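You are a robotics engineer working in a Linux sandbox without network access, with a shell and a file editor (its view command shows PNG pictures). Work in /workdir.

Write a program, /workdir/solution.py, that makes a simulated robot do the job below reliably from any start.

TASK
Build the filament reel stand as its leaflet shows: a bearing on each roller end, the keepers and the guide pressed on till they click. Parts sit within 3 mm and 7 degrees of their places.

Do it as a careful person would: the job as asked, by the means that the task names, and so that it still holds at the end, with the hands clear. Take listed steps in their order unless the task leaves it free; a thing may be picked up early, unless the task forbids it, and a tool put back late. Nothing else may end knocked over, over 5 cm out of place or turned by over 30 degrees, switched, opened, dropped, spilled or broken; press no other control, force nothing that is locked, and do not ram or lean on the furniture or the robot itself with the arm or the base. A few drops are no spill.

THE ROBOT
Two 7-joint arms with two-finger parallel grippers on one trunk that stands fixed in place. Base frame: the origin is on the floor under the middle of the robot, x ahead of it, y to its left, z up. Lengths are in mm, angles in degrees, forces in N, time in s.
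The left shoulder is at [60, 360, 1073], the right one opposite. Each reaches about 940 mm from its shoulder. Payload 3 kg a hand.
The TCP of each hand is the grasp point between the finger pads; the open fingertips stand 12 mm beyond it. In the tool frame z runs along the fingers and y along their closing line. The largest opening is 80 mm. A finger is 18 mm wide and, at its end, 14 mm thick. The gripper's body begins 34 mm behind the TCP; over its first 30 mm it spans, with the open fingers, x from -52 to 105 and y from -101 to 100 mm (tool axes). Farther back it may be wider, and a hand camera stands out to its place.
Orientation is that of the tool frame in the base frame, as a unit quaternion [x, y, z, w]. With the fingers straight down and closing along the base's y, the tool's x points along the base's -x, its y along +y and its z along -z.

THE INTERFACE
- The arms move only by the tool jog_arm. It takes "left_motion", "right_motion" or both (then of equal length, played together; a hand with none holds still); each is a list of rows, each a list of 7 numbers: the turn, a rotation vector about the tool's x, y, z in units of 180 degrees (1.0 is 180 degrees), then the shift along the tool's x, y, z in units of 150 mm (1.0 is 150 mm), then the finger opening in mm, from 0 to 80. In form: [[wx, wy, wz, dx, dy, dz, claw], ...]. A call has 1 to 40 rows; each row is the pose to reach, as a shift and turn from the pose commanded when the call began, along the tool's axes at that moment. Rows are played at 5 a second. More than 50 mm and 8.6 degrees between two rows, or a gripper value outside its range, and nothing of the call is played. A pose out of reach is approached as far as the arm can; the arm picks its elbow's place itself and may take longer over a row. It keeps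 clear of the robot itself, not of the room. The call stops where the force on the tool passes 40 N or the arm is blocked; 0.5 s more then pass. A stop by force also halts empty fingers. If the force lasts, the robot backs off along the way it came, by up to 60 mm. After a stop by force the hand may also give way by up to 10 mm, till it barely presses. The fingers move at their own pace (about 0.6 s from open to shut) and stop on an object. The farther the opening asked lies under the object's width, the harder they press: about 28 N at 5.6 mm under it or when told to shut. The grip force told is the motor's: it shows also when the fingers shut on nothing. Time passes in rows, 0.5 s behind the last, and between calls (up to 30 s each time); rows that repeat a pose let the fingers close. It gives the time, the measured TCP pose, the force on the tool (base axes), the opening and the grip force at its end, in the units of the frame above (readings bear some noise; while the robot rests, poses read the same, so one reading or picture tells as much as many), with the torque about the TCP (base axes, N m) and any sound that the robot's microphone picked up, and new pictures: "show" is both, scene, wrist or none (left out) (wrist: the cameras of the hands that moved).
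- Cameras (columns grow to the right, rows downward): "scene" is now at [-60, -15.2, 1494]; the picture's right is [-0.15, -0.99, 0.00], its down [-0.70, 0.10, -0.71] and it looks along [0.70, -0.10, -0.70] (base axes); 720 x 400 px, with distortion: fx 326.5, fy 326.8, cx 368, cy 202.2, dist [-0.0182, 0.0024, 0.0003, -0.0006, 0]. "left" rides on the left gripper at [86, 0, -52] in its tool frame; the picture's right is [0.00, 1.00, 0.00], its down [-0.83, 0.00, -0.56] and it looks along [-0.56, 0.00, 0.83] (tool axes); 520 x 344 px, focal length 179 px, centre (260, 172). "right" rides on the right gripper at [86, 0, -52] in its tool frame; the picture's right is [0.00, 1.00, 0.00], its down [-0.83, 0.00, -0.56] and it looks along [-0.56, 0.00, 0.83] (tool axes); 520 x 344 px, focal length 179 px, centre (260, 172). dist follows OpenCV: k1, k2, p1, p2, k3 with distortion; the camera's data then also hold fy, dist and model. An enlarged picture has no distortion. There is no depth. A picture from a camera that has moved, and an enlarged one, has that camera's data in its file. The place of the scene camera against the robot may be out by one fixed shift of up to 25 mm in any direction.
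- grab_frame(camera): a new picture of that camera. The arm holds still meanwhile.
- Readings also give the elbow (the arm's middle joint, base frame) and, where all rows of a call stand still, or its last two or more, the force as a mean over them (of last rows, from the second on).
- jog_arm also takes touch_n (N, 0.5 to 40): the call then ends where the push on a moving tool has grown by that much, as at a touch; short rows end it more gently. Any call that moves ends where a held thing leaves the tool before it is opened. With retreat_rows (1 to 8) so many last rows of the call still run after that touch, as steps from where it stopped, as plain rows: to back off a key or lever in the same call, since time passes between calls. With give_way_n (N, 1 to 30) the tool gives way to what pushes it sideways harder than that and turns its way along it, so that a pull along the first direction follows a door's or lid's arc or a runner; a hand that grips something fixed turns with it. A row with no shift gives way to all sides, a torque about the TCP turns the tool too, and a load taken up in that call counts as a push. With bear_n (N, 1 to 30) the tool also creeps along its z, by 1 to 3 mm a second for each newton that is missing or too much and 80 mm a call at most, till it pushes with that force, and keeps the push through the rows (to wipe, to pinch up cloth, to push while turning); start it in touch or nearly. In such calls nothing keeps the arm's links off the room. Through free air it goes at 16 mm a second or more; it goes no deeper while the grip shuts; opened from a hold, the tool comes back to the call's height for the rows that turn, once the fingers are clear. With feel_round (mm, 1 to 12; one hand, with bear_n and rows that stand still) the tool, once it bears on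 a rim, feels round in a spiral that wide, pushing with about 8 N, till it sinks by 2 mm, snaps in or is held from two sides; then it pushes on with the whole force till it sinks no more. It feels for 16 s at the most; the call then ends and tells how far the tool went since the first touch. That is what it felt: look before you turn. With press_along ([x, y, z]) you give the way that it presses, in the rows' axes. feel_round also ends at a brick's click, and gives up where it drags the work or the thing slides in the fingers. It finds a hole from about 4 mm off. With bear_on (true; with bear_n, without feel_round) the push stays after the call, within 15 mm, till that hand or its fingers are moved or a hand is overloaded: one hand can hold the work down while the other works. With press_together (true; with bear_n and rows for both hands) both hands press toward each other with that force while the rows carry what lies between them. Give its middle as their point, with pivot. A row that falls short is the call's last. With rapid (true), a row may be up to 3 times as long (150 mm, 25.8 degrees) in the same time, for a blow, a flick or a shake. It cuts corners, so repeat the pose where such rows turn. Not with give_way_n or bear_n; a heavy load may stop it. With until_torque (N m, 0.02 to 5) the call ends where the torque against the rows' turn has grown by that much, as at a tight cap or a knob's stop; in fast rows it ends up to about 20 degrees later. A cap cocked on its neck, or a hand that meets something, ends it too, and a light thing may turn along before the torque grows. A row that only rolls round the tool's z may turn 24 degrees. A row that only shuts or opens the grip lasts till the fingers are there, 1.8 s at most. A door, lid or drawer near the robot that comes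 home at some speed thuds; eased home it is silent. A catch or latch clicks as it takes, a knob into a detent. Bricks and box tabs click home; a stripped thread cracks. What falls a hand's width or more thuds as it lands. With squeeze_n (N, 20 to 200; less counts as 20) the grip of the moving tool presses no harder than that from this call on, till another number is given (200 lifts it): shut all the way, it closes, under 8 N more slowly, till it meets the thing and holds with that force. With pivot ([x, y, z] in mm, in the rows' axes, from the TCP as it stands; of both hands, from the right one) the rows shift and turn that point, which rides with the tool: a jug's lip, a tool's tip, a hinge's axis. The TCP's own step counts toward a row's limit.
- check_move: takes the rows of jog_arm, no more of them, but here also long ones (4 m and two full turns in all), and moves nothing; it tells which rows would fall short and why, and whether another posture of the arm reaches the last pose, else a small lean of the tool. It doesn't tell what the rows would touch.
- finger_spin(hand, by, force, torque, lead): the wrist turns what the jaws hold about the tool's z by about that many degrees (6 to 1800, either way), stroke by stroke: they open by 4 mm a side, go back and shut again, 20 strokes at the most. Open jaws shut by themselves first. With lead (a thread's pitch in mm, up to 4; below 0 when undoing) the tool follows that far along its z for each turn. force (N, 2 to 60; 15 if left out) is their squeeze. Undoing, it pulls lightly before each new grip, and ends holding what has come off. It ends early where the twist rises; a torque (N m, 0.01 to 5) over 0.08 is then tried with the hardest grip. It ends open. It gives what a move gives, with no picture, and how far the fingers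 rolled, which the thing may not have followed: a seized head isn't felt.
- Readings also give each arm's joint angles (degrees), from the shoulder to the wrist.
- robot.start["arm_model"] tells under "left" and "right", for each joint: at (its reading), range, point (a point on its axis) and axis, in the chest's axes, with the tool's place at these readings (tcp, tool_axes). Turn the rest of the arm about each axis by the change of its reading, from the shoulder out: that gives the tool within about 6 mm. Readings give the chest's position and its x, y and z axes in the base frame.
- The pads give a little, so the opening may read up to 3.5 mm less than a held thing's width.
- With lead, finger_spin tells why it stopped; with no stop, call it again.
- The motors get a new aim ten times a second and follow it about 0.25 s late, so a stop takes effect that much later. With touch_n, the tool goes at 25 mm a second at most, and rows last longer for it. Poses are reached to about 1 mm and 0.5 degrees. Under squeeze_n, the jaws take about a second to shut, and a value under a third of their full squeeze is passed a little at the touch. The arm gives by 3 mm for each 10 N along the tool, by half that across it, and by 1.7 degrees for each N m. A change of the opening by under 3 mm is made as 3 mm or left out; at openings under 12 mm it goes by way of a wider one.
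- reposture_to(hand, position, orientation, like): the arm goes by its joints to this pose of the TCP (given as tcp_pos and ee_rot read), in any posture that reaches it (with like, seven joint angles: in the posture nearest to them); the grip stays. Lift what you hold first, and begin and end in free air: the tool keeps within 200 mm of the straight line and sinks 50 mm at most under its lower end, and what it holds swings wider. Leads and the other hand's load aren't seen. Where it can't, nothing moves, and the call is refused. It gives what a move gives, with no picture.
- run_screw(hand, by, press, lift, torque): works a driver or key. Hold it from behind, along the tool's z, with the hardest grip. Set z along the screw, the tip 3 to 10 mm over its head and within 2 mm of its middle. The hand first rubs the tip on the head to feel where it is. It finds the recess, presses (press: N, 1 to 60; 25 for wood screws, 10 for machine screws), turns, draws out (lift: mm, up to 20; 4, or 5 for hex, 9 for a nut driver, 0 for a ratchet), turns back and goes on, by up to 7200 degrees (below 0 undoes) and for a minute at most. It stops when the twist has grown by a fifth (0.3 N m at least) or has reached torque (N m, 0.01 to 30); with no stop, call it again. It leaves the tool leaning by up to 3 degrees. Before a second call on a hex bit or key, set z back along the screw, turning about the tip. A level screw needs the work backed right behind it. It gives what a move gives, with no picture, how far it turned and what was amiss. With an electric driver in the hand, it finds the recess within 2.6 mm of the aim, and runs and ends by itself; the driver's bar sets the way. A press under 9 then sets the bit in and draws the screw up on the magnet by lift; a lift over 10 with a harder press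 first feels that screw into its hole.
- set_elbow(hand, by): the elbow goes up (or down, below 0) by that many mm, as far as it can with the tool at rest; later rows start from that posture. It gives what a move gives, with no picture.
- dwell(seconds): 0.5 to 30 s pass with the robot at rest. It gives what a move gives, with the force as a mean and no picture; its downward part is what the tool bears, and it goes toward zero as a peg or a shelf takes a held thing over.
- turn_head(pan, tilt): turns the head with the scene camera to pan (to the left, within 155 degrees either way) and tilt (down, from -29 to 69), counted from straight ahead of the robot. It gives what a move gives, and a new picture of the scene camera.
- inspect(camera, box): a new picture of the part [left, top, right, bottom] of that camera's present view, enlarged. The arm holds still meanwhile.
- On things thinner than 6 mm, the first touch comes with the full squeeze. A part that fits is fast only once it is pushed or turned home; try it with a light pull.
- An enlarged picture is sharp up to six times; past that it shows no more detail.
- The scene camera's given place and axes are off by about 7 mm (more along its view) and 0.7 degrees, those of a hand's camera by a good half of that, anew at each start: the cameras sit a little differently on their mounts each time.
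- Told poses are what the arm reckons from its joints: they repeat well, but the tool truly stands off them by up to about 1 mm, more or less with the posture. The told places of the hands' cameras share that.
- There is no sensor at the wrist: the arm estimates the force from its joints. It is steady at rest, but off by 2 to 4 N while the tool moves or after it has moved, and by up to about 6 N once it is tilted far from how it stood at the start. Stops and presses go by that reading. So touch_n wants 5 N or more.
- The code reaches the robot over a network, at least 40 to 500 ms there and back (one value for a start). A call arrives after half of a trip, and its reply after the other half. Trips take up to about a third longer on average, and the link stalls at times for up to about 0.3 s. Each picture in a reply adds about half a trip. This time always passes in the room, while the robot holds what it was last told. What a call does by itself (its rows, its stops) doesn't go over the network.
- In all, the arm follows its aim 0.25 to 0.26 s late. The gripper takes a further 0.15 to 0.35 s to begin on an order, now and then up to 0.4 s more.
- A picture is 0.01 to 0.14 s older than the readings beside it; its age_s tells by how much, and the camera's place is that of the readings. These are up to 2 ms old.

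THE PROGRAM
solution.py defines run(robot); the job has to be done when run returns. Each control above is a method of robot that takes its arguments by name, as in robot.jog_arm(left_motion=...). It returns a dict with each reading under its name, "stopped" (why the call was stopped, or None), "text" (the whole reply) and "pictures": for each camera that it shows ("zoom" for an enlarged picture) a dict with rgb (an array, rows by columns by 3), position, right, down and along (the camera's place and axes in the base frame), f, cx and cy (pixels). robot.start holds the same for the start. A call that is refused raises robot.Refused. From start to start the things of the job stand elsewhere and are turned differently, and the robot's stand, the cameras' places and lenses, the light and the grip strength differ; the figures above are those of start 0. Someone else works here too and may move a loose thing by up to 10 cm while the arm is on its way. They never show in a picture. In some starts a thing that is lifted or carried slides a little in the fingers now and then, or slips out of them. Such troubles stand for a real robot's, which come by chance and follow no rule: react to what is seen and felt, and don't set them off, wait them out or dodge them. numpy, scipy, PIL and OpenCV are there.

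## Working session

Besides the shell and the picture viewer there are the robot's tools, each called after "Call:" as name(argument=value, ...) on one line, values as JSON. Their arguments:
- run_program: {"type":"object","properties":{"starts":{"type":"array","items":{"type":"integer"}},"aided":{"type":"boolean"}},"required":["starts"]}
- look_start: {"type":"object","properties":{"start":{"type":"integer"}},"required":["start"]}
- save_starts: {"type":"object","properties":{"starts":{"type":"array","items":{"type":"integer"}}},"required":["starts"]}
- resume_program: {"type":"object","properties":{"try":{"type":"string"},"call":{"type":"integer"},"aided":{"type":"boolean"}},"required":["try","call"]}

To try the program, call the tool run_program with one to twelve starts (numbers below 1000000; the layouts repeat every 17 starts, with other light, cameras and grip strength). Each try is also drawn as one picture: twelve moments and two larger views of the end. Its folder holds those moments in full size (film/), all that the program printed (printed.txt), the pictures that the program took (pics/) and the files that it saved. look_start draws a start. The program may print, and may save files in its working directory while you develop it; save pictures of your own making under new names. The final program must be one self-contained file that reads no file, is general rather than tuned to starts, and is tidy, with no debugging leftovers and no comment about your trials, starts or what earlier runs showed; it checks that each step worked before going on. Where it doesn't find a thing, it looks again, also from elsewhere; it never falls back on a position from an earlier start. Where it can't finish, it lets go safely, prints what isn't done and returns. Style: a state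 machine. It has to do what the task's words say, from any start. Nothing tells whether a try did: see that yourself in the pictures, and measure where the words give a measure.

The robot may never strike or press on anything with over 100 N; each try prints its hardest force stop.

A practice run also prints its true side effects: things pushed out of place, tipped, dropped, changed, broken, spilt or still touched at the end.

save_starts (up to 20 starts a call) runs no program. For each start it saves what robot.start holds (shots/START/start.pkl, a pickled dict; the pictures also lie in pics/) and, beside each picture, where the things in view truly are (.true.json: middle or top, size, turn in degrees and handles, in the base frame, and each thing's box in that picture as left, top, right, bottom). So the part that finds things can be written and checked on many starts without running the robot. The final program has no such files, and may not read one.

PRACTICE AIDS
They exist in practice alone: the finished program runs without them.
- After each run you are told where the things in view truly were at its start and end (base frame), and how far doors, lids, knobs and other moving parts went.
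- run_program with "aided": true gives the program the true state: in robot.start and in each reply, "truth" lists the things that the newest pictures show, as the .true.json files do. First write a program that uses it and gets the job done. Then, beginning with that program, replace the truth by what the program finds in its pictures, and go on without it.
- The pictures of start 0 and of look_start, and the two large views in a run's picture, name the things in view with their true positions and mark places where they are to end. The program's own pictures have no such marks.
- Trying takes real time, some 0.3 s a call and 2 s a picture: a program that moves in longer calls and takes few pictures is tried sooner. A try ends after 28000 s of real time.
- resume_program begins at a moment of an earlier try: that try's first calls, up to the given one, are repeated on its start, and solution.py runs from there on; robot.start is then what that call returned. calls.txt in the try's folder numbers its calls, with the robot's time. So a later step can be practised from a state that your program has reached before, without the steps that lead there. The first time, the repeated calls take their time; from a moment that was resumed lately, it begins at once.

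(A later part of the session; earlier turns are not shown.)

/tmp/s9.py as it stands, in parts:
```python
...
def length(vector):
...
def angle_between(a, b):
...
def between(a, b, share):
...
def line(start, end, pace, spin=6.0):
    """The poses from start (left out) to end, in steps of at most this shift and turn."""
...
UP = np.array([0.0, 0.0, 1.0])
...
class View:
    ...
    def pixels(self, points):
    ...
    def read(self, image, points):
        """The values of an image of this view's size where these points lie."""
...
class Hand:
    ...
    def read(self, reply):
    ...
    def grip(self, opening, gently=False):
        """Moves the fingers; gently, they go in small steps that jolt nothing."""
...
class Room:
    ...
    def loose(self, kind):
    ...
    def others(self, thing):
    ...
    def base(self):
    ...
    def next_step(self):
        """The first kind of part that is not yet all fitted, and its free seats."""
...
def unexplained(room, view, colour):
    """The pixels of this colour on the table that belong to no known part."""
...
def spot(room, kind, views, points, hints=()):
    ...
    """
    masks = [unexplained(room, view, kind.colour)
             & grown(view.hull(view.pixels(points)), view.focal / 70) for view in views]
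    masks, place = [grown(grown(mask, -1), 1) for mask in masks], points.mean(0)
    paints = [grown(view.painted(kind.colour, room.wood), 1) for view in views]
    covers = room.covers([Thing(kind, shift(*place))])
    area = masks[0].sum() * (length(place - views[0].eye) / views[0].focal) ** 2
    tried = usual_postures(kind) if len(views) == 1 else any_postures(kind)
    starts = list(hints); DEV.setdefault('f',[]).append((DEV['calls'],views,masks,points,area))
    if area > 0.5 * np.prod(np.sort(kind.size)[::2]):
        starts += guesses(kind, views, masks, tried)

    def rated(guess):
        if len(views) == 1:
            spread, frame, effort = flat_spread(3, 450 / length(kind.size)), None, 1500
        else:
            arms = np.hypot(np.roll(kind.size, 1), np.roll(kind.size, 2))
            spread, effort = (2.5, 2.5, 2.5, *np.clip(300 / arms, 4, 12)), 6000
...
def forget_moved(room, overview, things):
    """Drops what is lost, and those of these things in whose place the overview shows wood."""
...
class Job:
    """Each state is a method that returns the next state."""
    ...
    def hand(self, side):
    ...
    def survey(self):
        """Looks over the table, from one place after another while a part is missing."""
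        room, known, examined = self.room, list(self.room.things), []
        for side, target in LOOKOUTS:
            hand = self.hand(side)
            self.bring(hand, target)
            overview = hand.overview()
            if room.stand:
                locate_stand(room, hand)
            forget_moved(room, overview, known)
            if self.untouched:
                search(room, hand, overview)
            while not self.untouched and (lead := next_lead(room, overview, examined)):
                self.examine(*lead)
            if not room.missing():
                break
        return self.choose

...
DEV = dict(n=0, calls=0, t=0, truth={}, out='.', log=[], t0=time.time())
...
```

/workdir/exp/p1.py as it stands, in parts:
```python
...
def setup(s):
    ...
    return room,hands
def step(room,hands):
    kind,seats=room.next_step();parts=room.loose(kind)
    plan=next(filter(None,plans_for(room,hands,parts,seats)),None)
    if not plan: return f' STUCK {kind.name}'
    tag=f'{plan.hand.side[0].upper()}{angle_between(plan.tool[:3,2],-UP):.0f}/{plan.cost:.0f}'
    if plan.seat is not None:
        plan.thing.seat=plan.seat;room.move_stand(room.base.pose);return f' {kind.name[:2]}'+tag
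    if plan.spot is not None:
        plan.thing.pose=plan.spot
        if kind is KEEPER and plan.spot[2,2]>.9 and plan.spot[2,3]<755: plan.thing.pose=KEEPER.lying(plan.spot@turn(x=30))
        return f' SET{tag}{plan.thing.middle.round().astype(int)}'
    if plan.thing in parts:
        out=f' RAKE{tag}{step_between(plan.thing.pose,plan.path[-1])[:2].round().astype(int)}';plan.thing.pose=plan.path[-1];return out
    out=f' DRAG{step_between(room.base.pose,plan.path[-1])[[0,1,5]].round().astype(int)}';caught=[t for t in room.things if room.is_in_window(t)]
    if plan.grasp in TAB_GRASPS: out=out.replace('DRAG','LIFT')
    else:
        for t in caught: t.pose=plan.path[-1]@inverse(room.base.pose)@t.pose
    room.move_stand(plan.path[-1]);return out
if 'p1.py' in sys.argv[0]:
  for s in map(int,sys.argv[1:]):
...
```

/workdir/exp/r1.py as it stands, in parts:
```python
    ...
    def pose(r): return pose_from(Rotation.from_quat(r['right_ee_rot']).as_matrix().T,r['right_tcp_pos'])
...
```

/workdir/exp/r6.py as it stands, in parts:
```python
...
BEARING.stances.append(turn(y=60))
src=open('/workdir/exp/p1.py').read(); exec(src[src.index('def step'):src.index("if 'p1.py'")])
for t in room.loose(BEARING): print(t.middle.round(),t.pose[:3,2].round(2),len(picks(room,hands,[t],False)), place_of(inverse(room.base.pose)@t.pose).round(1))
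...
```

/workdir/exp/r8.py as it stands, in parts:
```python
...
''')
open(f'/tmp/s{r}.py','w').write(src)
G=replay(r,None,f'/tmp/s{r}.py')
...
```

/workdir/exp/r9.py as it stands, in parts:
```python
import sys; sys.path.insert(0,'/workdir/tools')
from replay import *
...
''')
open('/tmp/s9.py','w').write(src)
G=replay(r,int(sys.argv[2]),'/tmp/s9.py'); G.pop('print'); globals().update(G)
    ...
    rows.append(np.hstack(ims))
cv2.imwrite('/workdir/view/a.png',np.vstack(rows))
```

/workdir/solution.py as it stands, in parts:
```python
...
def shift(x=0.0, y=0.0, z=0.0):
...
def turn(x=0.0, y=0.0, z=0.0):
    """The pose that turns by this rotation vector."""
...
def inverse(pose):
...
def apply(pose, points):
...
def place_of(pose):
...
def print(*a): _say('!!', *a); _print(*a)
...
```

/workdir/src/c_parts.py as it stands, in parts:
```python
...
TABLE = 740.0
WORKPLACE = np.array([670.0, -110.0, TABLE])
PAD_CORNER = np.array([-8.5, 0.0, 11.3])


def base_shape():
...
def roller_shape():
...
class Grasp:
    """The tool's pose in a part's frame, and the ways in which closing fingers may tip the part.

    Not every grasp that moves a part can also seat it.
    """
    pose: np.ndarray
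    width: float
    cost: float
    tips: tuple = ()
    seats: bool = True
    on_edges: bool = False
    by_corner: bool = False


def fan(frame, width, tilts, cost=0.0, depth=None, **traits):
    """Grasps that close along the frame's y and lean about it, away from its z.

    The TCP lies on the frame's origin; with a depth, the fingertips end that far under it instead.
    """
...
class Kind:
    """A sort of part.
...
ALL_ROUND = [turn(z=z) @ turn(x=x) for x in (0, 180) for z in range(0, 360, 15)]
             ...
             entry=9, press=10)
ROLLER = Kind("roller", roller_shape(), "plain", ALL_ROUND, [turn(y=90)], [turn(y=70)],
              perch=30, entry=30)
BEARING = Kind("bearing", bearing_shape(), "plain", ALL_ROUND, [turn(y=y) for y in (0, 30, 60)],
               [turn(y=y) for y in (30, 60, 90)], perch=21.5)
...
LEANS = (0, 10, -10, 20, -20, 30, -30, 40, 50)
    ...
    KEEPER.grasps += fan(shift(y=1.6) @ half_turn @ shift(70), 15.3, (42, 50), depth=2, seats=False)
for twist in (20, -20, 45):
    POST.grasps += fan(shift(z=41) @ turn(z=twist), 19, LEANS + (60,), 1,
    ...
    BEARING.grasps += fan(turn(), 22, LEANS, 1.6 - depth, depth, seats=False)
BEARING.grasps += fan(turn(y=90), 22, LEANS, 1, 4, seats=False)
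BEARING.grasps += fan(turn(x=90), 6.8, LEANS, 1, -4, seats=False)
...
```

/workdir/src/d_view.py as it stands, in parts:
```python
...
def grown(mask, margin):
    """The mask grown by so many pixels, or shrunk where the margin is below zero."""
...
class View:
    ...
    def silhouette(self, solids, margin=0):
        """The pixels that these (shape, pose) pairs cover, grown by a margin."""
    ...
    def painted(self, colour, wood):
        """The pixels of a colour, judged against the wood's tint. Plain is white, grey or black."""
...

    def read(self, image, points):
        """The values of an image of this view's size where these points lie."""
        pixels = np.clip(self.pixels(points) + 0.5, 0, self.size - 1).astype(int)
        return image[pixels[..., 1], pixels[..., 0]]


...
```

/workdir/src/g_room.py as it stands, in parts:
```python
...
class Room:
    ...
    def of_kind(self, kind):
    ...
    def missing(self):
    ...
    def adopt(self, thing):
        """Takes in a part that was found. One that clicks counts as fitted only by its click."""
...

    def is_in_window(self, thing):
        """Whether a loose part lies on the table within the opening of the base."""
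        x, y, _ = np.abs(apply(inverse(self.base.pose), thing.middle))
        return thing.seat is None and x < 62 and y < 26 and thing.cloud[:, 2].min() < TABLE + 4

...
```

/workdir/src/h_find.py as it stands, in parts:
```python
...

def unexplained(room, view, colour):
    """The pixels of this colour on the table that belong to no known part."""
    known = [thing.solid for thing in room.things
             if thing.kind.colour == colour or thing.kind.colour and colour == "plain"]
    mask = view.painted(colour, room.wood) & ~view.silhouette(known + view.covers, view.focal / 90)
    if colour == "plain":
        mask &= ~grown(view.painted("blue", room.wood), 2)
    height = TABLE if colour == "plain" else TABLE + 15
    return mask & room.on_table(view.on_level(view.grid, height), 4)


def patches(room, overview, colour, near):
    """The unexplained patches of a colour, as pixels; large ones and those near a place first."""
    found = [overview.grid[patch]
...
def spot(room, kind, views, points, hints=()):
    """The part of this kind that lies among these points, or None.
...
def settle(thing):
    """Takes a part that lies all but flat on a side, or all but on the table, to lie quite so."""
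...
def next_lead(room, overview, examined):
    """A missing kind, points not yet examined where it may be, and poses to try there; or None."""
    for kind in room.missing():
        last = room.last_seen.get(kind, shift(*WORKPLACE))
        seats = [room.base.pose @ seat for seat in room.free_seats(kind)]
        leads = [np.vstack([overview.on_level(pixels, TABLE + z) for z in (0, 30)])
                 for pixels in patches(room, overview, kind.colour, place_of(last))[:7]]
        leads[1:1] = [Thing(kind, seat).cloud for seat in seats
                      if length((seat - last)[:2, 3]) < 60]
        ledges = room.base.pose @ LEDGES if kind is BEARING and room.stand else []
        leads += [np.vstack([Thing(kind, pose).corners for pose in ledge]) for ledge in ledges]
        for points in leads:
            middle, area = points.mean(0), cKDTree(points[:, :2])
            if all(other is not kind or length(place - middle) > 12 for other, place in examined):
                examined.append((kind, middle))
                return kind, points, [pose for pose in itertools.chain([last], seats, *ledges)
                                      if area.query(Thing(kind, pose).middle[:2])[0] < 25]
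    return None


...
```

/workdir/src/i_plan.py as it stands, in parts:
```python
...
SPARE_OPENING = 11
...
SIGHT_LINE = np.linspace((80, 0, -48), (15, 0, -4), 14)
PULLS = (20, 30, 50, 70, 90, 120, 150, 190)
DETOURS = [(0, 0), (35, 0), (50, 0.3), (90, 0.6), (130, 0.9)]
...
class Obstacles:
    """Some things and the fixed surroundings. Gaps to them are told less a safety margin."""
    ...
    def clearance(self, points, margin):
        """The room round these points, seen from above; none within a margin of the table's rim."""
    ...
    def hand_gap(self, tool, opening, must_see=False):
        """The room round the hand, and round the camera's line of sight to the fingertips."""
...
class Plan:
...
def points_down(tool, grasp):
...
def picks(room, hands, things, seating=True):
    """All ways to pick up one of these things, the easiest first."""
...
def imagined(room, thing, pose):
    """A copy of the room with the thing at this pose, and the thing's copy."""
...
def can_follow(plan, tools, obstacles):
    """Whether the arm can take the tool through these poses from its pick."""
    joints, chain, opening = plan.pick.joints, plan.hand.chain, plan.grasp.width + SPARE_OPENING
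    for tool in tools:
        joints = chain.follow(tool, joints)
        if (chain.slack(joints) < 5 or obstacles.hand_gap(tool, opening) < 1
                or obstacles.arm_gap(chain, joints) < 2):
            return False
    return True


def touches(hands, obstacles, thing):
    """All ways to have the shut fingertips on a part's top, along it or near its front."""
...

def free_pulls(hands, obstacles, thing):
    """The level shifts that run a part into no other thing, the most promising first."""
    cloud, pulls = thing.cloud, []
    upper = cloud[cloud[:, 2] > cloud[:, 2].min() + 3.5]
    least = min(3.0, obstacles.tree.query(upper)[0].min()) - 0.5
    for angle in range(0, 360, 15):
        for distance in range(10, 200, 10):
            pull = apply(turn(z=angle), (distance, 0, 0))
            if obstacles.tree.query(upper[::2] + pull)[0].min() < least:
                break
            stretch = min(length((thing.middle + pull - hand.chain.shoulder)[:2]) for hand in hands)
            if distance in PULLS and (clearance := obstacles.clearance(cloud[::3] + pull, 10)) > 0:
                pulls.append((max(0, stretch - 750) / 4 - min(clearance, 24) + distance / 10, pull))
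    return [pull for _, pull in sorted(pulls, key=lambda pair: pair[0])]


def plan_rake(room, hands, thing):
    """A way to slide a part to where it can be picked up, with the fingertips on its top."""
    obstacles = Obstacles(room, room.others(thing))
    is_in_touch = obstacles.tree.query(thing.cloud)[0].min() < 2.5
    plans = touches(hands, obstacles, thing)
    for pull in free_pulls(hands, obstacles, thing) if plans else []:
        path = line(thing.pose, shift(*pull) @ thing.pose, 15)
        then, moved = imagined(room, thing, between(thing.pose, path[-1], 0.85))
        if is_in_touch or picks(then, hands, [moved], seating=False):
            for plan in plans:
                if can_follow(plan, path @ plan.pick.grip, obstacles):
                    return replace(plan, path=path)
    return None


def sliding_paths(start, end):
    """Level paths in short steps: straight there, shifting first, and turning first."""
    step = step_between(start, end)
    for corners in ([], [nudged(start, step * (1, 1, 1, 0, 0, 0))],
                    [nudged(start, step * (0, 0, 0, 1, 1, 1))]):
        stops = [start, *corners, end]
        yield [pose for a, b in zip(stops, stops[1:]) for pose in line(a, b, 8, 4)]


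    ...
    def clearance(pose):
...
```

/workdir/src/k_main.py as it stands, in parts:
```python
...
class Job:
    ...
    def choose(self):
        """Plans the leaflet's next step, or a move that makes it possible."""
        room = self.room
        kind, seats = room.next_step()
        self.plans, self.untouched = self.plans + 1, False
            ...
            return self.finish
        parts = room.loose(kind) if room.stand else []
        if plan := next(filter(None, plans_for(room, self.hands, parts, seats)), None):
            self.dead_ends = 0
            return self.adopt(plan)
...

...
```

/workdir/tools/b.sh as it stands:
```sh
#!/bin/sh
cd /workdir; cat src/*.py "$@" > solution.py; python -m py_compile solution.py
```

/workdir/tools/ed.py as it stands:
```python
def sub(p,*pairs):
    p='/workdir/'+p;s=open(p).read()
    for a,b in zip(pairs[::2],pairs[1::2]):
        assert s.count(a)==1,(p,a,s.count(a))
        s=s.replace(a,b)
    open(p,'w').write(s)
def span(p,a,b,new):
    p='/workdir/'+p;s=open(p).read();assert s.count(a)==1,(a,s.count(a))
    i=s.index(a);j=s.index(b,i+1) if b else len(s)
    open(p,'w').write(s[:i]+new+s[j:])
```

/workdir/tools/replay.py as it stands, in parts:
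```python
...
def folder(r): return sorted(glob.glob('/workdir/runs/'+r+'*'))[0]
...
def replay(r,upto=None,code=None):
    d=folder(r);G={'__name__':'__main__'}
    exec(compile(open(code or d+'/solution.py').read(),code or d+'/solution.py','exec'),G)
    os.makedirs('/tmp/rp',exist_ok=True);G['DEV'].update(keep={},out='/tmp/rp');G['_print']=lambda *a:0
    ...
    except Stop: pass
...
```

```bash
cd /workdir; for s in 162 166 168; do echo "-- $s"; grep -v '~' runs/054_start$s/log.txt | grep -A400 'test drop roller' | grep 'spot\|== [tdr][ra]\|STOP\|!!' | head -16 | sed -E 's/ +/ /g' | cut -c1-125; done; timeout 300 python tools/slips.py roller | cut -c1-120
```

```text
-- 162
!! Setback: (test drop roller 0.92)
c115 spot roller 0.91 0.16 [ 648.36 -134.27 776.61] [-0.99 0.07 -0.1 ]
c119 spot roller 1.14 0.19 [ 654.37 -126.87 778.94] [-1. 0.05 -0.01]
c123 spot roller 0 0
c127 spot roller 0 0
c138 spot roller 0 0
c143 spot roller 0 0
c150 spot roller 1.2 0.25 [ 650.33 -124.99 774.13] [-1. 0.02 0.03]
c159 spot roller 1.75 0.88 [811.78 91.01 769.47] [-1. -0.01 -0. ]
c169 spot roller 0 0
c176 spot roller 0 0
c176 == take roller left at[812. 91. 772.] lean10 cost1.1 seat[-55. 0. 33.6] t286
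!! Setback: no roller is found that can be fitted
c209 spot roller 1.12 0.21 [ 647.72 -121.35 771.66] [-1. 0.06 -0.04]
c215 spot roller 0 0
c220 spot roller 0 0
-- 166
!! Setback: (test drop roller 0.88)
c140 spot roller 0.62 0.11 [650.85 -77.19 773.79] [-1. -0.01 -0.02]
c145 spot roller 1.1 0.29 [654.62 -73.95 769.99] [-0.99 -0.01 -0.12]
c149 spot roller 0 0
c166 spot roller 0 0
c179 spot roller 1.76 0.81 [777.81 186.55 770.27] [-1. 0.05 -0.01]
c188 spot roller 0 0
c188 == take roller left at[778. 187. 773.] lean0 cost0.2 seat[55. 0. 33.6] t282
!! Setback: the roller does not go home
c223 == take roller left at[652. -74. 841.] lean0 cost0.1 seat[55. 0. 33.6] t335
!! Setback: the roller does not go home
c251 == take roller left at[652. -74. 844.] lean0 cost0.1 seat[55. 0. 33.6] t372
!! Setback: the roller does not go home
c278 == take roller left at[652. -73. 843.] lean1 cost0.1 seat[55. 0. 33.6] t410
!! Setback: the roller does not go home
c306 == take roller left at[652. -73. 843.] lean1 cost5.3 to[ 570. -220. 757. -59. 75. 59.] t452
-- 168
!! Setback: (test drop roller 0.84)
c117 spot roller 1.81 0.82 [ 718.13 -119.94 760.54] [-1. -0. 0.09]
c117 == take roller left at[737. 159. 777.] lean0 cost7.9 seat[55. 0. 33.6] t178
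c137 == rake roller right at[ 718. -120. 787.] lean0 cost0.0 to[ 737. -125. 761. -13. 84. 15.] t220
c155 spot roller 1.8 0.82 [ 736.42 -122.89 760.11] [-0.99 0.02 0.1 ]
c155 == rake roller right at[ 736. -123. 788.] lean0 cost0.0 to[ 742. -142. 761. -11. 84. 14.] t262
c169 spot roller 1.82 0.85 [ 739.25 -128.34 760.41] [-1. 0.01 0.1 ]
c169 == rake roller right at[ 739. -128. 788.] lean0 cost0.0 to[ 757. -118. 761. -3. 84. 5.] t303
c183 spot roller 1.81 0.83 [ 754.33 -120.77 760.47] [-1. -0.01 0.1 ]
c183 == rake roller right at[ 754. -121. 788.] lean0 cost0.0 to[ 737. -131. 761. -4. 84. 4.] t342
c199 spot roller 1.74 0.8 [ 749.68 -127.82 760.72] [-0.99 0.01 0.11]
c199 == rake roller right at[ 750. -128. 788.] lean0 cost0.0 to[ 730. -133. 761. -1. 84. 2.] t388
c215 spot roller 1.78 0.81 [ 730.63 -132.18 760.23] [-1. -0.01 0.1 ]
c215 == rake roller right at[ 731. -132. 788.] lean0 cost0.0 to[ 711. -127. 761. -0. 84. -0.] t432
c221 STOP stopped in row 7 (right hand): the force on the tool passed its limit at 40 N (the readings are from after the stop
c229 spot roller 1.77 0.8 [ 718.85 -130.83 756.41] [-1. 0.02 -0.01]
```

```bash
cd /workdir && sed -n '/^class View/,/    def painted/p' src/d_view.py | head -60; cat > exp/r10.py <<'E'
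import sys; sys.path.insert(0,'/workdir/tools')
from replay import *
rows=[]
for r,c in (('054_start162',120),('054_start166',146)):
    d=folder(r);src=open(d+'/solution.py').read()
    src=src.replace('''    starts = list(hints)
''','''    starts = list(hints); DEV.setdefault('f',[]).append((DEV['calls'],views,masks,points,area))
''').replace('''            forget_moved(room, overview, known)
''','''            forget_moved(room, overview, known); DEV['ov']=overview
''')
    open('/tmp/s9.py','w').write(src)
    G=replay(r,c,'/tmp/s9.py'); G.pop('print'); globals().update(G);room=DEV['job'].room
    ov=DEV['ov'];c0=ov.pixels(room.base.middle).astype(int);ims=[]
    def show(v,m):
        im=cv2.cvtColor(v.rgb,cv2.COLOR_RGB2BGR).copy();cs,_=cv2.findContours(m.astype(np.uint8),1,1);cv2.drawContours(im,cs,-1,(0,0,255),1);return im
    im=cv2.copyMakeBorder(show(ov,unexplained(room,ov,'plain')),86,86,86,86,0)[c0[1]:c0[1]+172,c0[0]:c0[0]+172];ims.append(cv2.resize(im,(344,344)))
    for f in DEV['f'][-2:]: ims.append(show(f[1][0],f[2][0]))
    rows.append(np.hstack(ims))
cv2.imwrite('/workdir/view/a.png',np.vstack(rows))
E
timeout 500 python exp/r10.py
```

```text
class View:
    """A picture with its camera's pose, and the (shape, pose) pairs that may hide things in it."""

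    def __init__(self, picture, pose, covers=()):
        self.rgb, self.pose, self.covers = picture["rgb"], pose, list(covers)
        self.eye, self.focal = place_of(pose), picture["f"]
        self.centre = np.array([picture["cx"], picture["cy"]]) - 0.5
        self.size = np.array(self.rgb.shape[1::-1])
        self.grid = np.dstack(np.meshgrid(*map(np.arange, self.size)))
        logs = np.log(cv2.GaussianBlur(self.rgb.astype(np.float32), (0, 0), 0.8) + 6)
        self.tints = logs[..., [0, 2]] - logs[..., [1]]
        spots, normals = find_edges(self.rgb)
        self.spots, self.normals = np.vstack([spots, (0, 0)]), np.vstack([normals, (1, 0)])
        self.tree = cKDTree(edge_keys(self.spots, self.normals))
        self.gaps = np.array([self.gap_map(sector) for sector in range(8)])

    def gap_map(self, sector):
        """For each pixel, the distance to the next edge that runs this way."""
        alike = np.abs((sectors(self.normals) - sector + 4) % 8 - 4) < 1
        free = np.ones(self.rgb.shape[:2], np.uint8)
        free[tuple(self.spots[alike].round().astype(int).T[::-1])] = 0
        return cv2.distanceTransform(free, cv2.DIST_L2, 3)

    def pixels(self, points):
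        local = apply(inverse(self.pose), points)
        return self.centre + self.focal * local[..., :2] / np.maximum(local[..., 2:], 1.0)

    def rays(self, pixels):
        flat = (np.asarray(pixels, float) - self.centre) / self.focal
        return np.concatenate([flat, np.ones_like(flat[..., :1])], -1) @ self.pose[:3, :3].T

    def on_level(self, pixels, z):
        rays = self.rays(pixels)
        return self.eye + rays * (z - self.eye[2]) / np.minimum(rays[..., 2:], -1e-3)

    def frames(self, points):
        pixels = self.pixels(points)
        return ((pixels > 2) & (pixels < self.size - 3)).all(-1)

    def shows(self, points, covers=()):
        """Which of the points are in the picture and not hidden."""
        seen = self.frames(points)
        for shape, pose in [*covers, *self.covers]:
            back = inverse(pose)
            seen[seen] = ~shape.hides(apply(back, self.eye), apply(back, points[seen]))
        return seen

    def silhouette(self, solids, margin=0):
        """The pixels that these (shape, pose) pairs cover, grown by a margin."""
        mask = np.zeros(self.rgb.shape[:2], np.uint8)
        for shape, pose in solids:
            pixels = (8 * self.pixels(apply(pose, shape.tails))).astype(np.int32)
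            for face in shape.faces:
                *loops, pixels = np.split(pixels, np.cumsum([len(loop) for loop in face]))
                cv2.fillPoly(mask, loops, 1, shift=3)
        return grown(mask, margin)

    def hull(self, pixels):
        outline = cv2.convexHull(np.clip(pixels, -5000, 5000).astype(np.int32))
        return cv2.fillConvexPoly(np.zeros(self.rgb.shape[:2], np.uint8), outline, 1) > 0
```

View /workdir/view/a.png

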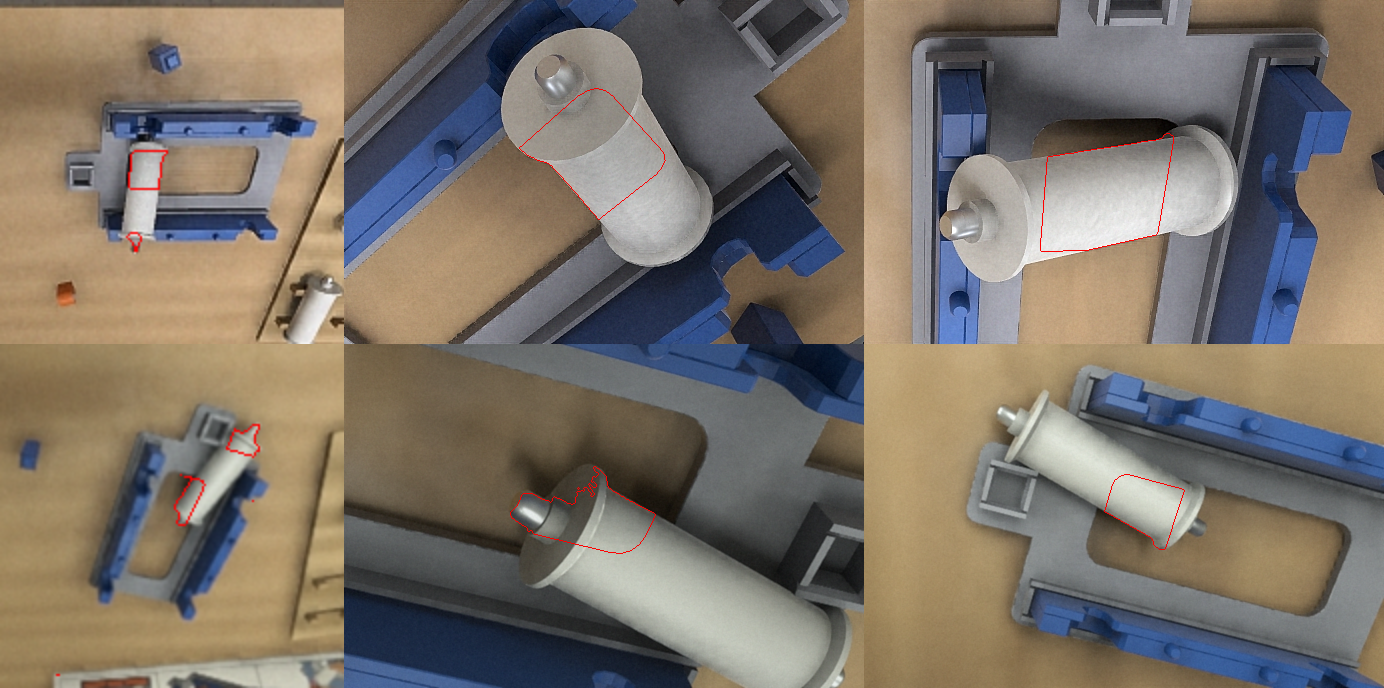

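```bash
cd /workdir && python - <<'E'
import sys; sys.path.insert(0,'tools')
from ed import *
sub('src/d_view.py','''    def read(self, image, points):''','''    def pale(self, wood):
        """The areas that are much lighter than the wood, as a roller is and the base is not."""
        green, wooden = self.rgb[..., 1], self.painted("wood", wood)
        return grown(grown(green > 1.28 * np.median(np.append(green[wooden], 255)), -1), 2)

    def read(self, image, points):''')
span('src/h_find.py','def unexplained','    height = TABLE if','''def unexplained(room, view, colour):
    """The pixels of this colour on the table that belong to no known part."""
    def beside(things):
        return ~view.silhouette([thing.solid for thing in things] + view.covers, view.focal / 90)

    mask = view.painted(colour, room.wood)
    if colour == "plain":
        mask &= beside(room.of_kind(ROLLER) + room.of_kind(BEARING))
        mask &= beside(thing for thing in room.things if thing.kind.colour) | view.pale(room.wood)
        mask &= ~grown(view.painted("blue", room.wood), 2)
    else:
        mask &= beside(thing for thing in room.things if thing.kind.colour == colour)
''')
sub('src/h_find.py','place_of(last))[:7]]','place_of(last))[:9]]')
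sub('src/c_parts.py','''ROLLER = Kind("roller", roller_shape(), "plain", ALL_ROUND, [turn(y=90)], [turn(y=70)],
              perch=30, entry=30)''','''ROLLER = Kind("roller", roller_shape(), "plain", ALL_ROUND, [turn(y=90)],
              [turn(y=y) for y in (77, 64, 51)], perch=30, entry=30)''',
'''for twist in (20, -20, 45):''','''for along, above in itertools.product((-52, 52), (3, 7.5)):
    ROLLER.grasps += fan(turn(y=-90) @ shift(along, 0, above), 11.4, LEANS, above + 2,
                         seats=False, on_edges=True)
for twist in (20, -20, 45):''')
sub('src/g_room.py','''    def is_in_window(self, thing):''','''    def is_on_stand(self, thing):
        return (np.abs(apply(inverse(self.base.pose), thing.middle)[:2]) < (95, 62)).all()

    def is_in_window(self, thing):''')
sub('src/k_main.py','''        if plan := next(filter(None, plans_for''','''        parts = list(filter(room.is_on_stand, parts)) or parts
        if plan := next(filter(None, plans_for''','''        """Plans the leaflet's next step, or a move that makes it possible."""''','''        """Plans the leaflet's next step or a move toward it; parts fallen on the stand go first."""''')
E
cat > exp/r11.py <<'E'
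import sys; sys.path.insert(0,'/workdir/tools')
from replay import *
import time
r,c=sys.argv[1],int(sys.argv[2])
d=folder(r);src=open(d+'/solution.py').read()
src=src.replace('''    starts = list(hints)
''','''    starts = list(hints); DEV.setdefault('f',[]).append((DEV['calls'],views,masks,points,area))
''').replace('''            forget_moved(room, overview, known)
''','''            forget_moved(room, overview, known); DEV.setdefault('ov',[]).append(overview)
''')
open(f'/tmp/s{r}.py','w').write(src)
G=replay(r,c,f'/tmp/s{r}.py'); G.pop('print')
v=open('/workdir/src/d_view.py').read();exec('class X:\n'+v[v.index('    def pale'):v.index('    def read')],G);G['View'].pale=G['X'].pale
for f in ('h_find','i_plan'): exec(open(f'/workdir/src/{f}.py').read(),G)
globals().update(G);room=DEV['job'].room;hands=DEV['job'].hands
ROLLER.tumbles=[turn(y=y) for y in (77, 64, 51)]
v=open('/workdir/src/c_parts.py').read();exec(v[v.index('for along, above in itertools.product((-52'):v.index('for twist in')])
src=open('/workdir/exp/p1.py').read(); exec(src[src.index('def step'):src.index("if 'p1.py'")])
def show(v,m):
    im=cv2.cvtColor(v.rgb,cv2.COLOR_RGB2BGR).copy();cs,_=cv2.findContours(m.astype(np.uint8),1,1);cv2.drawContours(im,cs,-1,(0,0,255),1);return im
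ov=DEV['ov'][-1];c0=ov.pixels(room.base.middle).astype(int)
im=cv2.copyMakeBorder(show(ov,unexplained(room,ov,'plain')),86,86,86,86,0)[c0[1]:c0[1]+172,c0[0]:c0[0]+172];ims=[cv2.resize(im,(344,344))]
if ROLLER in room.missing():
    kind,points,hints=next_lead(room,ov,[])
    for f in DEV['f'][-2:]:
        ims.append(show(f[1][0],unexplained(room,f[1][0],'plain')));t=time.time();th=spot(room,kind,f[1],points,hints);print(r,DEV['log'][-1],time.time()-t)
    if th: settle(th);room.adopt(th)
cv2.imwrite(f'/workdir/view/{r}.png',np.hstack(ims))
print(r,step(room,hands),step(room,hands))
E
timeout 500 python exp/r11.py 054_start162 120 & timeout 500 python exp/r11.py 054_start166 146; wait; timeout 300 python exp/r11.py 054_start168 117; python -c "
import cv2,numpy as np
cv2.imwrite('view/a.png',cv2.resize(np.vstack([cv2.imread(f'view/054_start{s}.png') for s in (162,166)]),None,fx=.7,fy=.7,interpolation=3))"
```

```text
054_start162 c121 spot roller 1.63 0.64 [ 660.66 -125.36  779.63] [-0.84 -0.04  0.54] 4.48134183883667
054_start162 c121 spot roller 1.76 0.77 [ 660.44 -125.87  779.48] [-0.84 -0.01  0.54] 3.409073829650879
054_start162  roL10/1  roL13/2
054_start166 c147 spot roller 1.78 0.81 [644.28 -54.94 761.46] [-1.   -0.01  0.02] 2.7667298316955566
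054_start166 c147 spot roller 1.69 0.71 [644.32 -56.29 760.9 ] [-1.   -0.01  0.02] 2.673320770263672
054_start166  roL10/6  RAKER0/3[ -60 -104]
054_start168  roL0/8  RAKER0/0[19  5]
```

View /workdir/view/a.png

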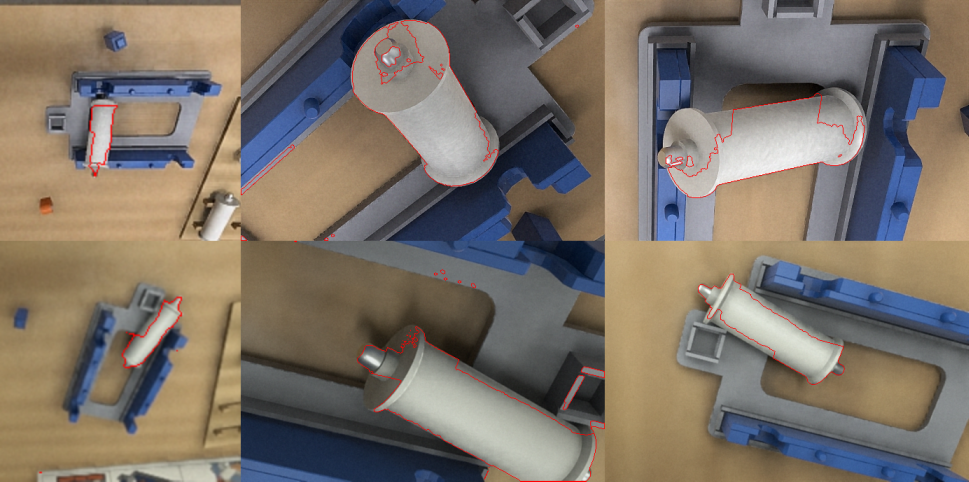

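```bash
cd /workdir && python - <<'E'
import sys; sys.path.insert(0,'tools')
from ed import *
sub('exp/p1.py','parts=room.loose(kind)\n','parts=room.loose(kind);parts=[t for t in parts if (np.abs(apply(inverse(room.base.pose),t.middle)[:2])<(95,62)).all()] or parts\n')
sub('exp/r11.py','print(r,step(room,hands),step(room,hands))','''th=min(room.loose(ROLLER),key=lambda t:length(t.middle-room.base.middle));ob=Obstacles(room,room.others(th));L=inverse(room.base.pose)@th.pose;print(place_of(L),L[:3,2])
o=[]
for g in ROLLER.grasps:
    for tw in ROLLER.twins:
        T=th.pose@tw@g.pose
        if points_down(T,g): o.append((round(float(ob.hand_gap(T,g.width+11)),1),g.width,place_of(inverse(room.base.pose)@T).round().tolist(),round(float(angle_between(T[:3,2],-UP)))))
for w in (28,11.4): print(sorted([x for x in o if x[1]==w])[-3:])
print(r,step(room,hands),step(room,hands))''')
E
timeout 500 python exp/r11.py 054_start168 117 & timeout 500 python exp/r11.py 054_start166 146 | tail -4; wait
```

```text
[ 66.89 -17.63  20.94] [ 0.97 -0.25 -0.  ]
[(-0.9, 28, [84.0, -21.0, 24.0], 33), (-0.9, 28, [84.0, -21.0, 24.0], 33), (-0.9, 28, [84.0, -21.0, 24.0], 33)]
[(-1.0, 11.4, [118.0, -27.0, 27.0], 31), (-0.8, 11.4, [117.0, -33.0, 28.0], 18), (-0.8, 11.4, [117.0, -33.0, 28.0], 18)]
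054_start166  RAKER0/3[ -60 -104]  roL0/0
[-14.76  -5.56  20.85] [-0.91 -0.39  0.09]
[(-0.1, 28, [2.0, 1.0, 22.0], 16), (-0.0, 28, [2.0, 2.0, 22.0], 16), (-0.0, 28, [2.0, 2.0, 22.0], 16)]
[(-0.3, 11.4, [-61.0, -27.0, 28.0], 33), (-0.2, 11.4, [-63.0, -25.0, 28.0], 33), (-0.2, 11.4, [-63.0, -25.0, 28.0], 33)]
054_start168  RAKER0/0[19  5]  RAKER0/0[-19  -5]
```

```bash
cd /workdir && cat > exp/p7.py <<'E'
exec(open('/workdir/exp/p1.py').read())
room,hands=setup(16)
for i in range(2+int(sys.argv[1])): step(room,hands)
th=room.loose(ROLLER)[0];ob=Obstacles(room,room.others(th));rng=np.random.default_rng(0);res=[]
while len(res)<30:
    x,y,a=rng.uniform(-70,70),rng.uniform(-25,25),rng.uniform(-40,40)
    th.pose=room.base.pose@shift(x,y,22.5)@turn(z=a)@turn(y=90);c=th.cloud
    if ob.tree.query(c[c[:,2]>752])[0].min()<1.5: continue
    row=[]
    for w in (28,11.4):
        Ts=[th.pose@g.pose for g in ROLLER.grasps if g.width==w];Ts+=[th.pose@turn(x=180)@g.pose for g in ROLLER.grasps if g.width==w]
        row+=[max(ob.hand_gap(T,w+s) for T in Ts)>0 for s in (11,4)]
    res.append(row)
res=np.array(res);print(sys.argv[1],res.mean(0),res[:,[0,2]].any(1).mean(),res.any(1).mean())
E
timeout 500 python exp/p7.py 0 & timeout 500 python exp/p7.py 1; wait; grep -n "SPARE_OPENING" src/*.py | cut -c1-150
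```

```text
0 [0.   0.03 0.43 0.43] 0.43333333333333335 0.43333333333333335
1 [0.   0.03 0.8  0.8 ] 0.8 0.8
src/i_plan.py:5:SPARE_OPENING = 11
src/i_plan.py:132:        gap = min(obstacles.hand_gap(shift(*offset) @ tool, grasp.width + SPARE_OPENING,
src/i_plan.py:260:    joints, chain, opening = plan.pick.joints, plan.hand.chain, plan.grasp.width + SPARE_OPENING
src/i_plan.py:377:            offsets, opening = run_up(plan.thing.kind, seat), plan.grasp.width + SPARE_OPENING
src/j_work.py:43:    hand.grip(plan.grasp.width + SPARE_OPENING + 25 * abs(plan.tool[2, 1]) * bool(plan.grasp.tips))
src/j_work.py:55:    hand.grip(plan.grasp.width + SPARE_OPENING)
src/j_work.py:88:    hand.grip(min(80, hand.width + SPARE_OPENING), gently=True)
```

```bash
cd /workdir && python - <<'E'
import sys; sys.path.insert(0,'tools')
from ed import *
span('src/i_plan.py','def free_pulls','def sliding_paths','''def free_pulls(hands, obstacles, thing):
    """The level shifts that run a part into no other thing, the most promising first."""
    def contacts(pull):
        return (obstacles.tree.query(upper + pull, distance_upper_bound=3)[0] < 2.5).sum()

    cloud, pulls = thing.cloud, []
    upper = cloud[cloud[:, 2] > cloud[:, 2].min() + 3.5]
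    for angle in range(0, 360, 15):
        for distance in range(10, 200, 10):
            pull = apply(turn(z=angle), (distance, 0, 0))
            if contacts(pull) > 1.5 * contacts(0):
                break
            stretch = min(length((thing.middle + pull - hand.chain.shoulder)[:2]) for hand in hands)
            if distance in PULLS and (clearance := obstacles.clearance(cloud[::3] + pull, 10)) > 0:
                pulls.append((max(0, stretch - 750) / 4 - min(clearance, 24) + distance / 10, pull))
    return [pull for _, pull in sorted(pulls, key=lambda pair: pair[0])]


def plan_rake(room, hands, thing):
    """A way to slide a part by its top to where it can be picked up, or off what it touches."""
    obstacles, second_best = Obstacles(room, room.others(thing)), None
    plans = touches(hands, obstacles, thing)
    for pull in free_pulls(hands, obstacles, thing) if plans else []:
        path = line(thing.pose, shift(*pull) @ thing.pose, 15)
        if plan := next((p for p in plans if can_follow(p, path @ p.pick.grip, obstacles)), None):
            then, moved = imagined(room, thing, between(thing.pose, path[-1], 0.85))
            if picks(then, hands, [moved], seating=False):
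                return replace(plan, path=path)
            second_best = second_best or replace(plan, path=path)
    return second_best if obstacles.tree.query(thing.cloud)[0].min() < 2.5 else None


''')
sub('src/i_plan.py','PULLS = (20,','PULLS = (10, 20,')
sub('src/c_parts.py','itertools.product((-52, 52), (3, 7.5))','itertools.product((-52, 52), (3, 6, 9))')
E
(time timeout 500 python exp/r11.py 054_start168 117 | tail -1) 2>&1 | head -3 & (time timeout 500 python exp/r11.py 054_start166 146 | tail -1 ) 2>&1 | head -3; wait; cat exp/p2.py
```

```text
054_start166  SETR18/17[ 710 -245  757]  roR0/0

real	1m15.696s
054_start168  RAKER0/0[-9 -5]  RAKER0/0[ 7 -7]

real	2m25.998s
"""p2.py kind n layouts... : random drops, offline"""
exec(open('/workdir/exp/p1.py').read())
import copy
kind=globals()[sys.argv[1].upper()];N=int(sys.argv[2])
LIES={CHEEK:[turn(x=90),turn(x=-90)],KEEPER:[turn(x=30),turn(x=90),turn(x=-90),turn(x=180)],BEARING:[turn()],ROLLER:[turn(z=90)@turn(y=90)],POST:[turn(y=90)],GUIDE:[turn(x=90),turn(y=87),turn()]}
for s in map(int,sys.argv[3:]):
    room,hands=setup(s)
    while room.next_step()[0] is not kind: step(room,hands)
    saved=[(t,t.pose,t.seat) for t in room.things]
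    for i in range(N):
        rng=np.random.default_rng(100*s+i)
        for t,p,se in saved: t.pose,t.seat=p,se
        for _ in range(i%COUNTS[kind]):
            n=len(room.stand)
            while len(room.stand)==n: step(room,hands)
        parts=room.loose(kind);plan=plan_seating(room,picks(room,hands,parts),room.next_step()[1]);th=plan.thing if plan else parts[0]
        ob=Obstacles(room,room.others(th));p0=th.pose;m0=th.middle;big=length(kind.size)>100
        for k in range(999):
            P=turn(z=heading(p0[:3,0])+rng.normal()*(10+k/5 if big else 200))@LIES[kind][rng.integers(len(LIES[kind]))]@shift(*-kind.shape.middle)
            P=shift(*m0[:2]+rng.normal(size=2)*(25+k/3))@P
            boards=[b for b in room.things if not b.kind.colour and (abs(apply(inverse(b.pose)@P,kind.shape.middle)[:2])<b.kind.shape.high[:2]).all()]
            th.pose=kind.lying(P,TABLE+10*bool(boards))
            c=th.cloud;pts=ob.points[(ob.points[:,2]>c[:,2].min()+1)&(ob.points[:,2]<TABLE+40)]
            if cKDTree(pts[:,:2]).query(c[:,:2])[0].min()>3 and room.on_table(c,0).all(): break
        out=f'{s}.{i} {th.middle.round().astype(int)} {heading(th.pose[:3,0]):.0f}:';t0=time.time()
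        for it in range(9):
            if room.next_step()[0] is not kind: break
            out+=step(room,hands)
            if 'STUCK' in out: break
        else: out+=' LOOP'
        print(out.replace('[ ','[').replace('  ',' '),f'{time.time()-t0:.0f}s',flush=True)
```

```bash
cd /workdir && python - <<'E'
import sys; sys.path.insert(0,'tools')
from ed import *
sub('src/i_plan.py','SPARE_OPENING = 11\n','','''tool, grasp.width + SPARE_OPENING,''','tool, grasp.opening,',
'''    joints, chain, opening = plan.pick.joints, plan.hand.chain, plan.grasp.width + SPARE_OPENING
''','''    joints, chain = plan.pick.joints, plan.hand.chain
''','obstacles.hand_gap(tool, opening) < 1','obstacles.hand_gap(tool, plan.grasp.opening) < 1',
'seat), plan.grasp.width + SPARE_OPENING','seat), plan.grasp.opening')
sub('src/j_work.py','hand.grip(plan.grasp.width + SPARE_OPENING + 25','hand.grip(plan.grasp.opening + 25','hand.grip(plan.grasp.width + SPARE_OPENING)','hand.grip(plan.grasp.opening)')
sub('src/c_parts.py','PAD_CORNER = np.array([-8.5, 0.0, 11.3])\n','PAD_CORNER = np.array([-8.5, 0.0, 11.3])\nSPARE_OPENING = 11\n',
'''    by_corner: bool = False
''','''    by_corner: bool = False
    spare: float = SPARE_OPENING

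    @property
    def opening(self):
        return self.width + self.spare
''','''for twist in (20, -20, 45):''','''for along in (0, -18, 18):
    ROLLER.grasps += fan(turn(y=-90) @ shift(along, 0, 7.5), 28, LEANS, 6, seats=False, spare=5)
for twist in (20, -20, 45):''','''BEARING.grasps += fan(turn(y=90), 22''','''BEARING.grasps += fan(turn(), 22, LEANS, 5, -0.6, seats=False, spare=5)
BEARING.grasps += fan(turn(y=90), 22''')
E
tools/b.sh exp/dev.py; (timeout 560 python exp/p2.py keeper 3 2 7 | cut -c1-150) & (timeout 560 python exp/p2.py cheek 3 4 9 | cut -c1-150); wait
```

```text
2.0 [645 -284 748] -26: keR0/0 SETR30/7[670  5 820] keR70/5 5s
2.1 [637 -423 748] -9: RAKER0/0[-10 -17] SETR30/9[670  5 820] keR70/4 4s
2.2 [653 -360 754] -8: keR0/4 keR0/7 1s
7.0 [693 -299 748] -5: keR0/0 RAKER0/0[0 20] SETR30/7[630 -245 820] keR60/4 5s
7.1 [642 -422 744] -15: keR0/8 0s
7.2 [656 -273 748] -3: keR0/0 SETR20/6[670 30 820] keL70/4 3s
4.0 [867 -80 746] -122: chR0/0 SETR40/6[670 -220 820] chL70/5 8s
4.1 [739 -282 746] 1: SETR30/6[670 -220 820] chR70/4 6s
4.2 [823 -79 746] -107: chR0/0 SETR30/8[630 -245 820] chR60/4 5s
9.0 [765 -46 746] -88: chR0/0 SETR0/11[690 -245 746] SETR30/6[690 -245 820] chR70/4 8s
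9.1 [760 -240 746] 2: SETR20/6[690 -245 820] chR70/4 6s
9.2 [767 -38 746] -85: chR0/0 SETR0/11[690 -245 746] SETR20/6[690 -245 820] chR70/4 8s
```

```bash
cd /workdir && cat runs/0[2-5]*/printed.txt | grep -o "the [a-z]* \(left the\|has slid\)" | sort | uniq -c; timeout 500 python tools/slips.py cheek keeper post guide | cut -c1-100 | sed -E 's/ +/ /g'
```

```text
      1 the base has slid
     19 the bearing left the
      8 the cheek left the
      2 the guide left the
      2 the keeper left the
      6 the post left the
022_start32 cheek r jog_ dt1.4 [853. -59. 776.] [853. -60. 855.] tilt0 
025_start35 cheek r jog_ dt1.6 [ 634. -272. 775.] [ 634. -272. 851.] tilt0 
025_start48 cheek r jog_ dt1.6 [ 695. -265. 775.] [ 695. -265. 841.] tilt0 
027_start38 cheek r jog_ dt1.4 [ 754. -286. 774.] [ 754. -286. 854.] tilt0 
033_start103 cheek r jog_ dt1.4 [ 635. -272. 775.] [ 634. -272. 841.] tilt0 [ 634.07 -272.47 763.4
033_start105 guide r repo dt4.2 [ 814. -522. 754.] [ 769. -401. 830.] tilt1 [ 811.32 -415.73 750.2
038_start109 keeper r jog_ dt1.6 [ 677. -326. 776.] [ 676. -326. 842.] tilt0 [ 676.74 -327.15 760.
038_start113 keeper r repo dt3.4 [ 739. -315. 775.] [ 726. -279. 841.] tilt0 [ 727.46 -304.41 749.
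038_start116 cheek r jog_ dt1.8 [832. -80. 774.] [832. -80. 855.] tilt0 [904.2 -76.86 754.46] [ 0. -
042_start125 post r jog_ dt5.8 [ 696. -455. 780.] [593. -95. 861.] tilt0 [591.75 -96.28 774.6 ] [0.
047_start133 post r jog_ dt15.0 [ 896. -105. 778.] [ 671. -256. 824.] tilt0 [ 663.67 -261.14 746.0
047_start135 post r jog_ dt1.8 [ 711. -268. 757.] [ 711. -267. 837.] tilt0 [ 674.69 -265.86 746.85
047_start135 post r jog_ dt9.4 [ 726. -266. 757.] [661. 11. 858.] tilt90 [650.43 16.12 746.97] [-1
050_start161 cheek r jog_ dt1.6 [ 723. -261. 775.] [ 723. -261. 855.] tilt0 [ 720.39 -262.37 763.7
054_start164 post r jog_ dt1.3 [ 556. -348. 781.] [ 556. -348. 853.] tilt0 [ 561.36 -384.45 746.81
054_start164 post r jog_ dt8.2 [ 562. -397. 757.] [ 669. -180. 824.] tilt90 [ 669.77 -154.06 746.9
054_start164 guide r jog_ dt1.4 [ 785. -148. 754.] [ 785. -148. 834.] tilt0 [ 777.13 -139.71 749.6
054_start166 cheek r jog_ dt1.4 [ 738. -229. 775.] [ 739. -229. 853.] tilt0 [ 743.58 -207.58 746.6
```

```bash
cd /workdir && cat > exp/t7.py <<'E'

def TODO(rng):
    return {'roller': [rng.uniform(0.78, 0.93), None, rng.uniform(0.78, 0.93)]}
_choose = Job.choose
def choose(self): return self.finish if self.room.next_step()[0] is BEARING else _choose(self)
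Job.choose = choose
MOST_SETBACKS = 10
MOST_PLANS_PER_PART = 9
E
tools/b.sh exp/dev.py exp/t5.py exp/t7.py
```

```text
(no output)
```

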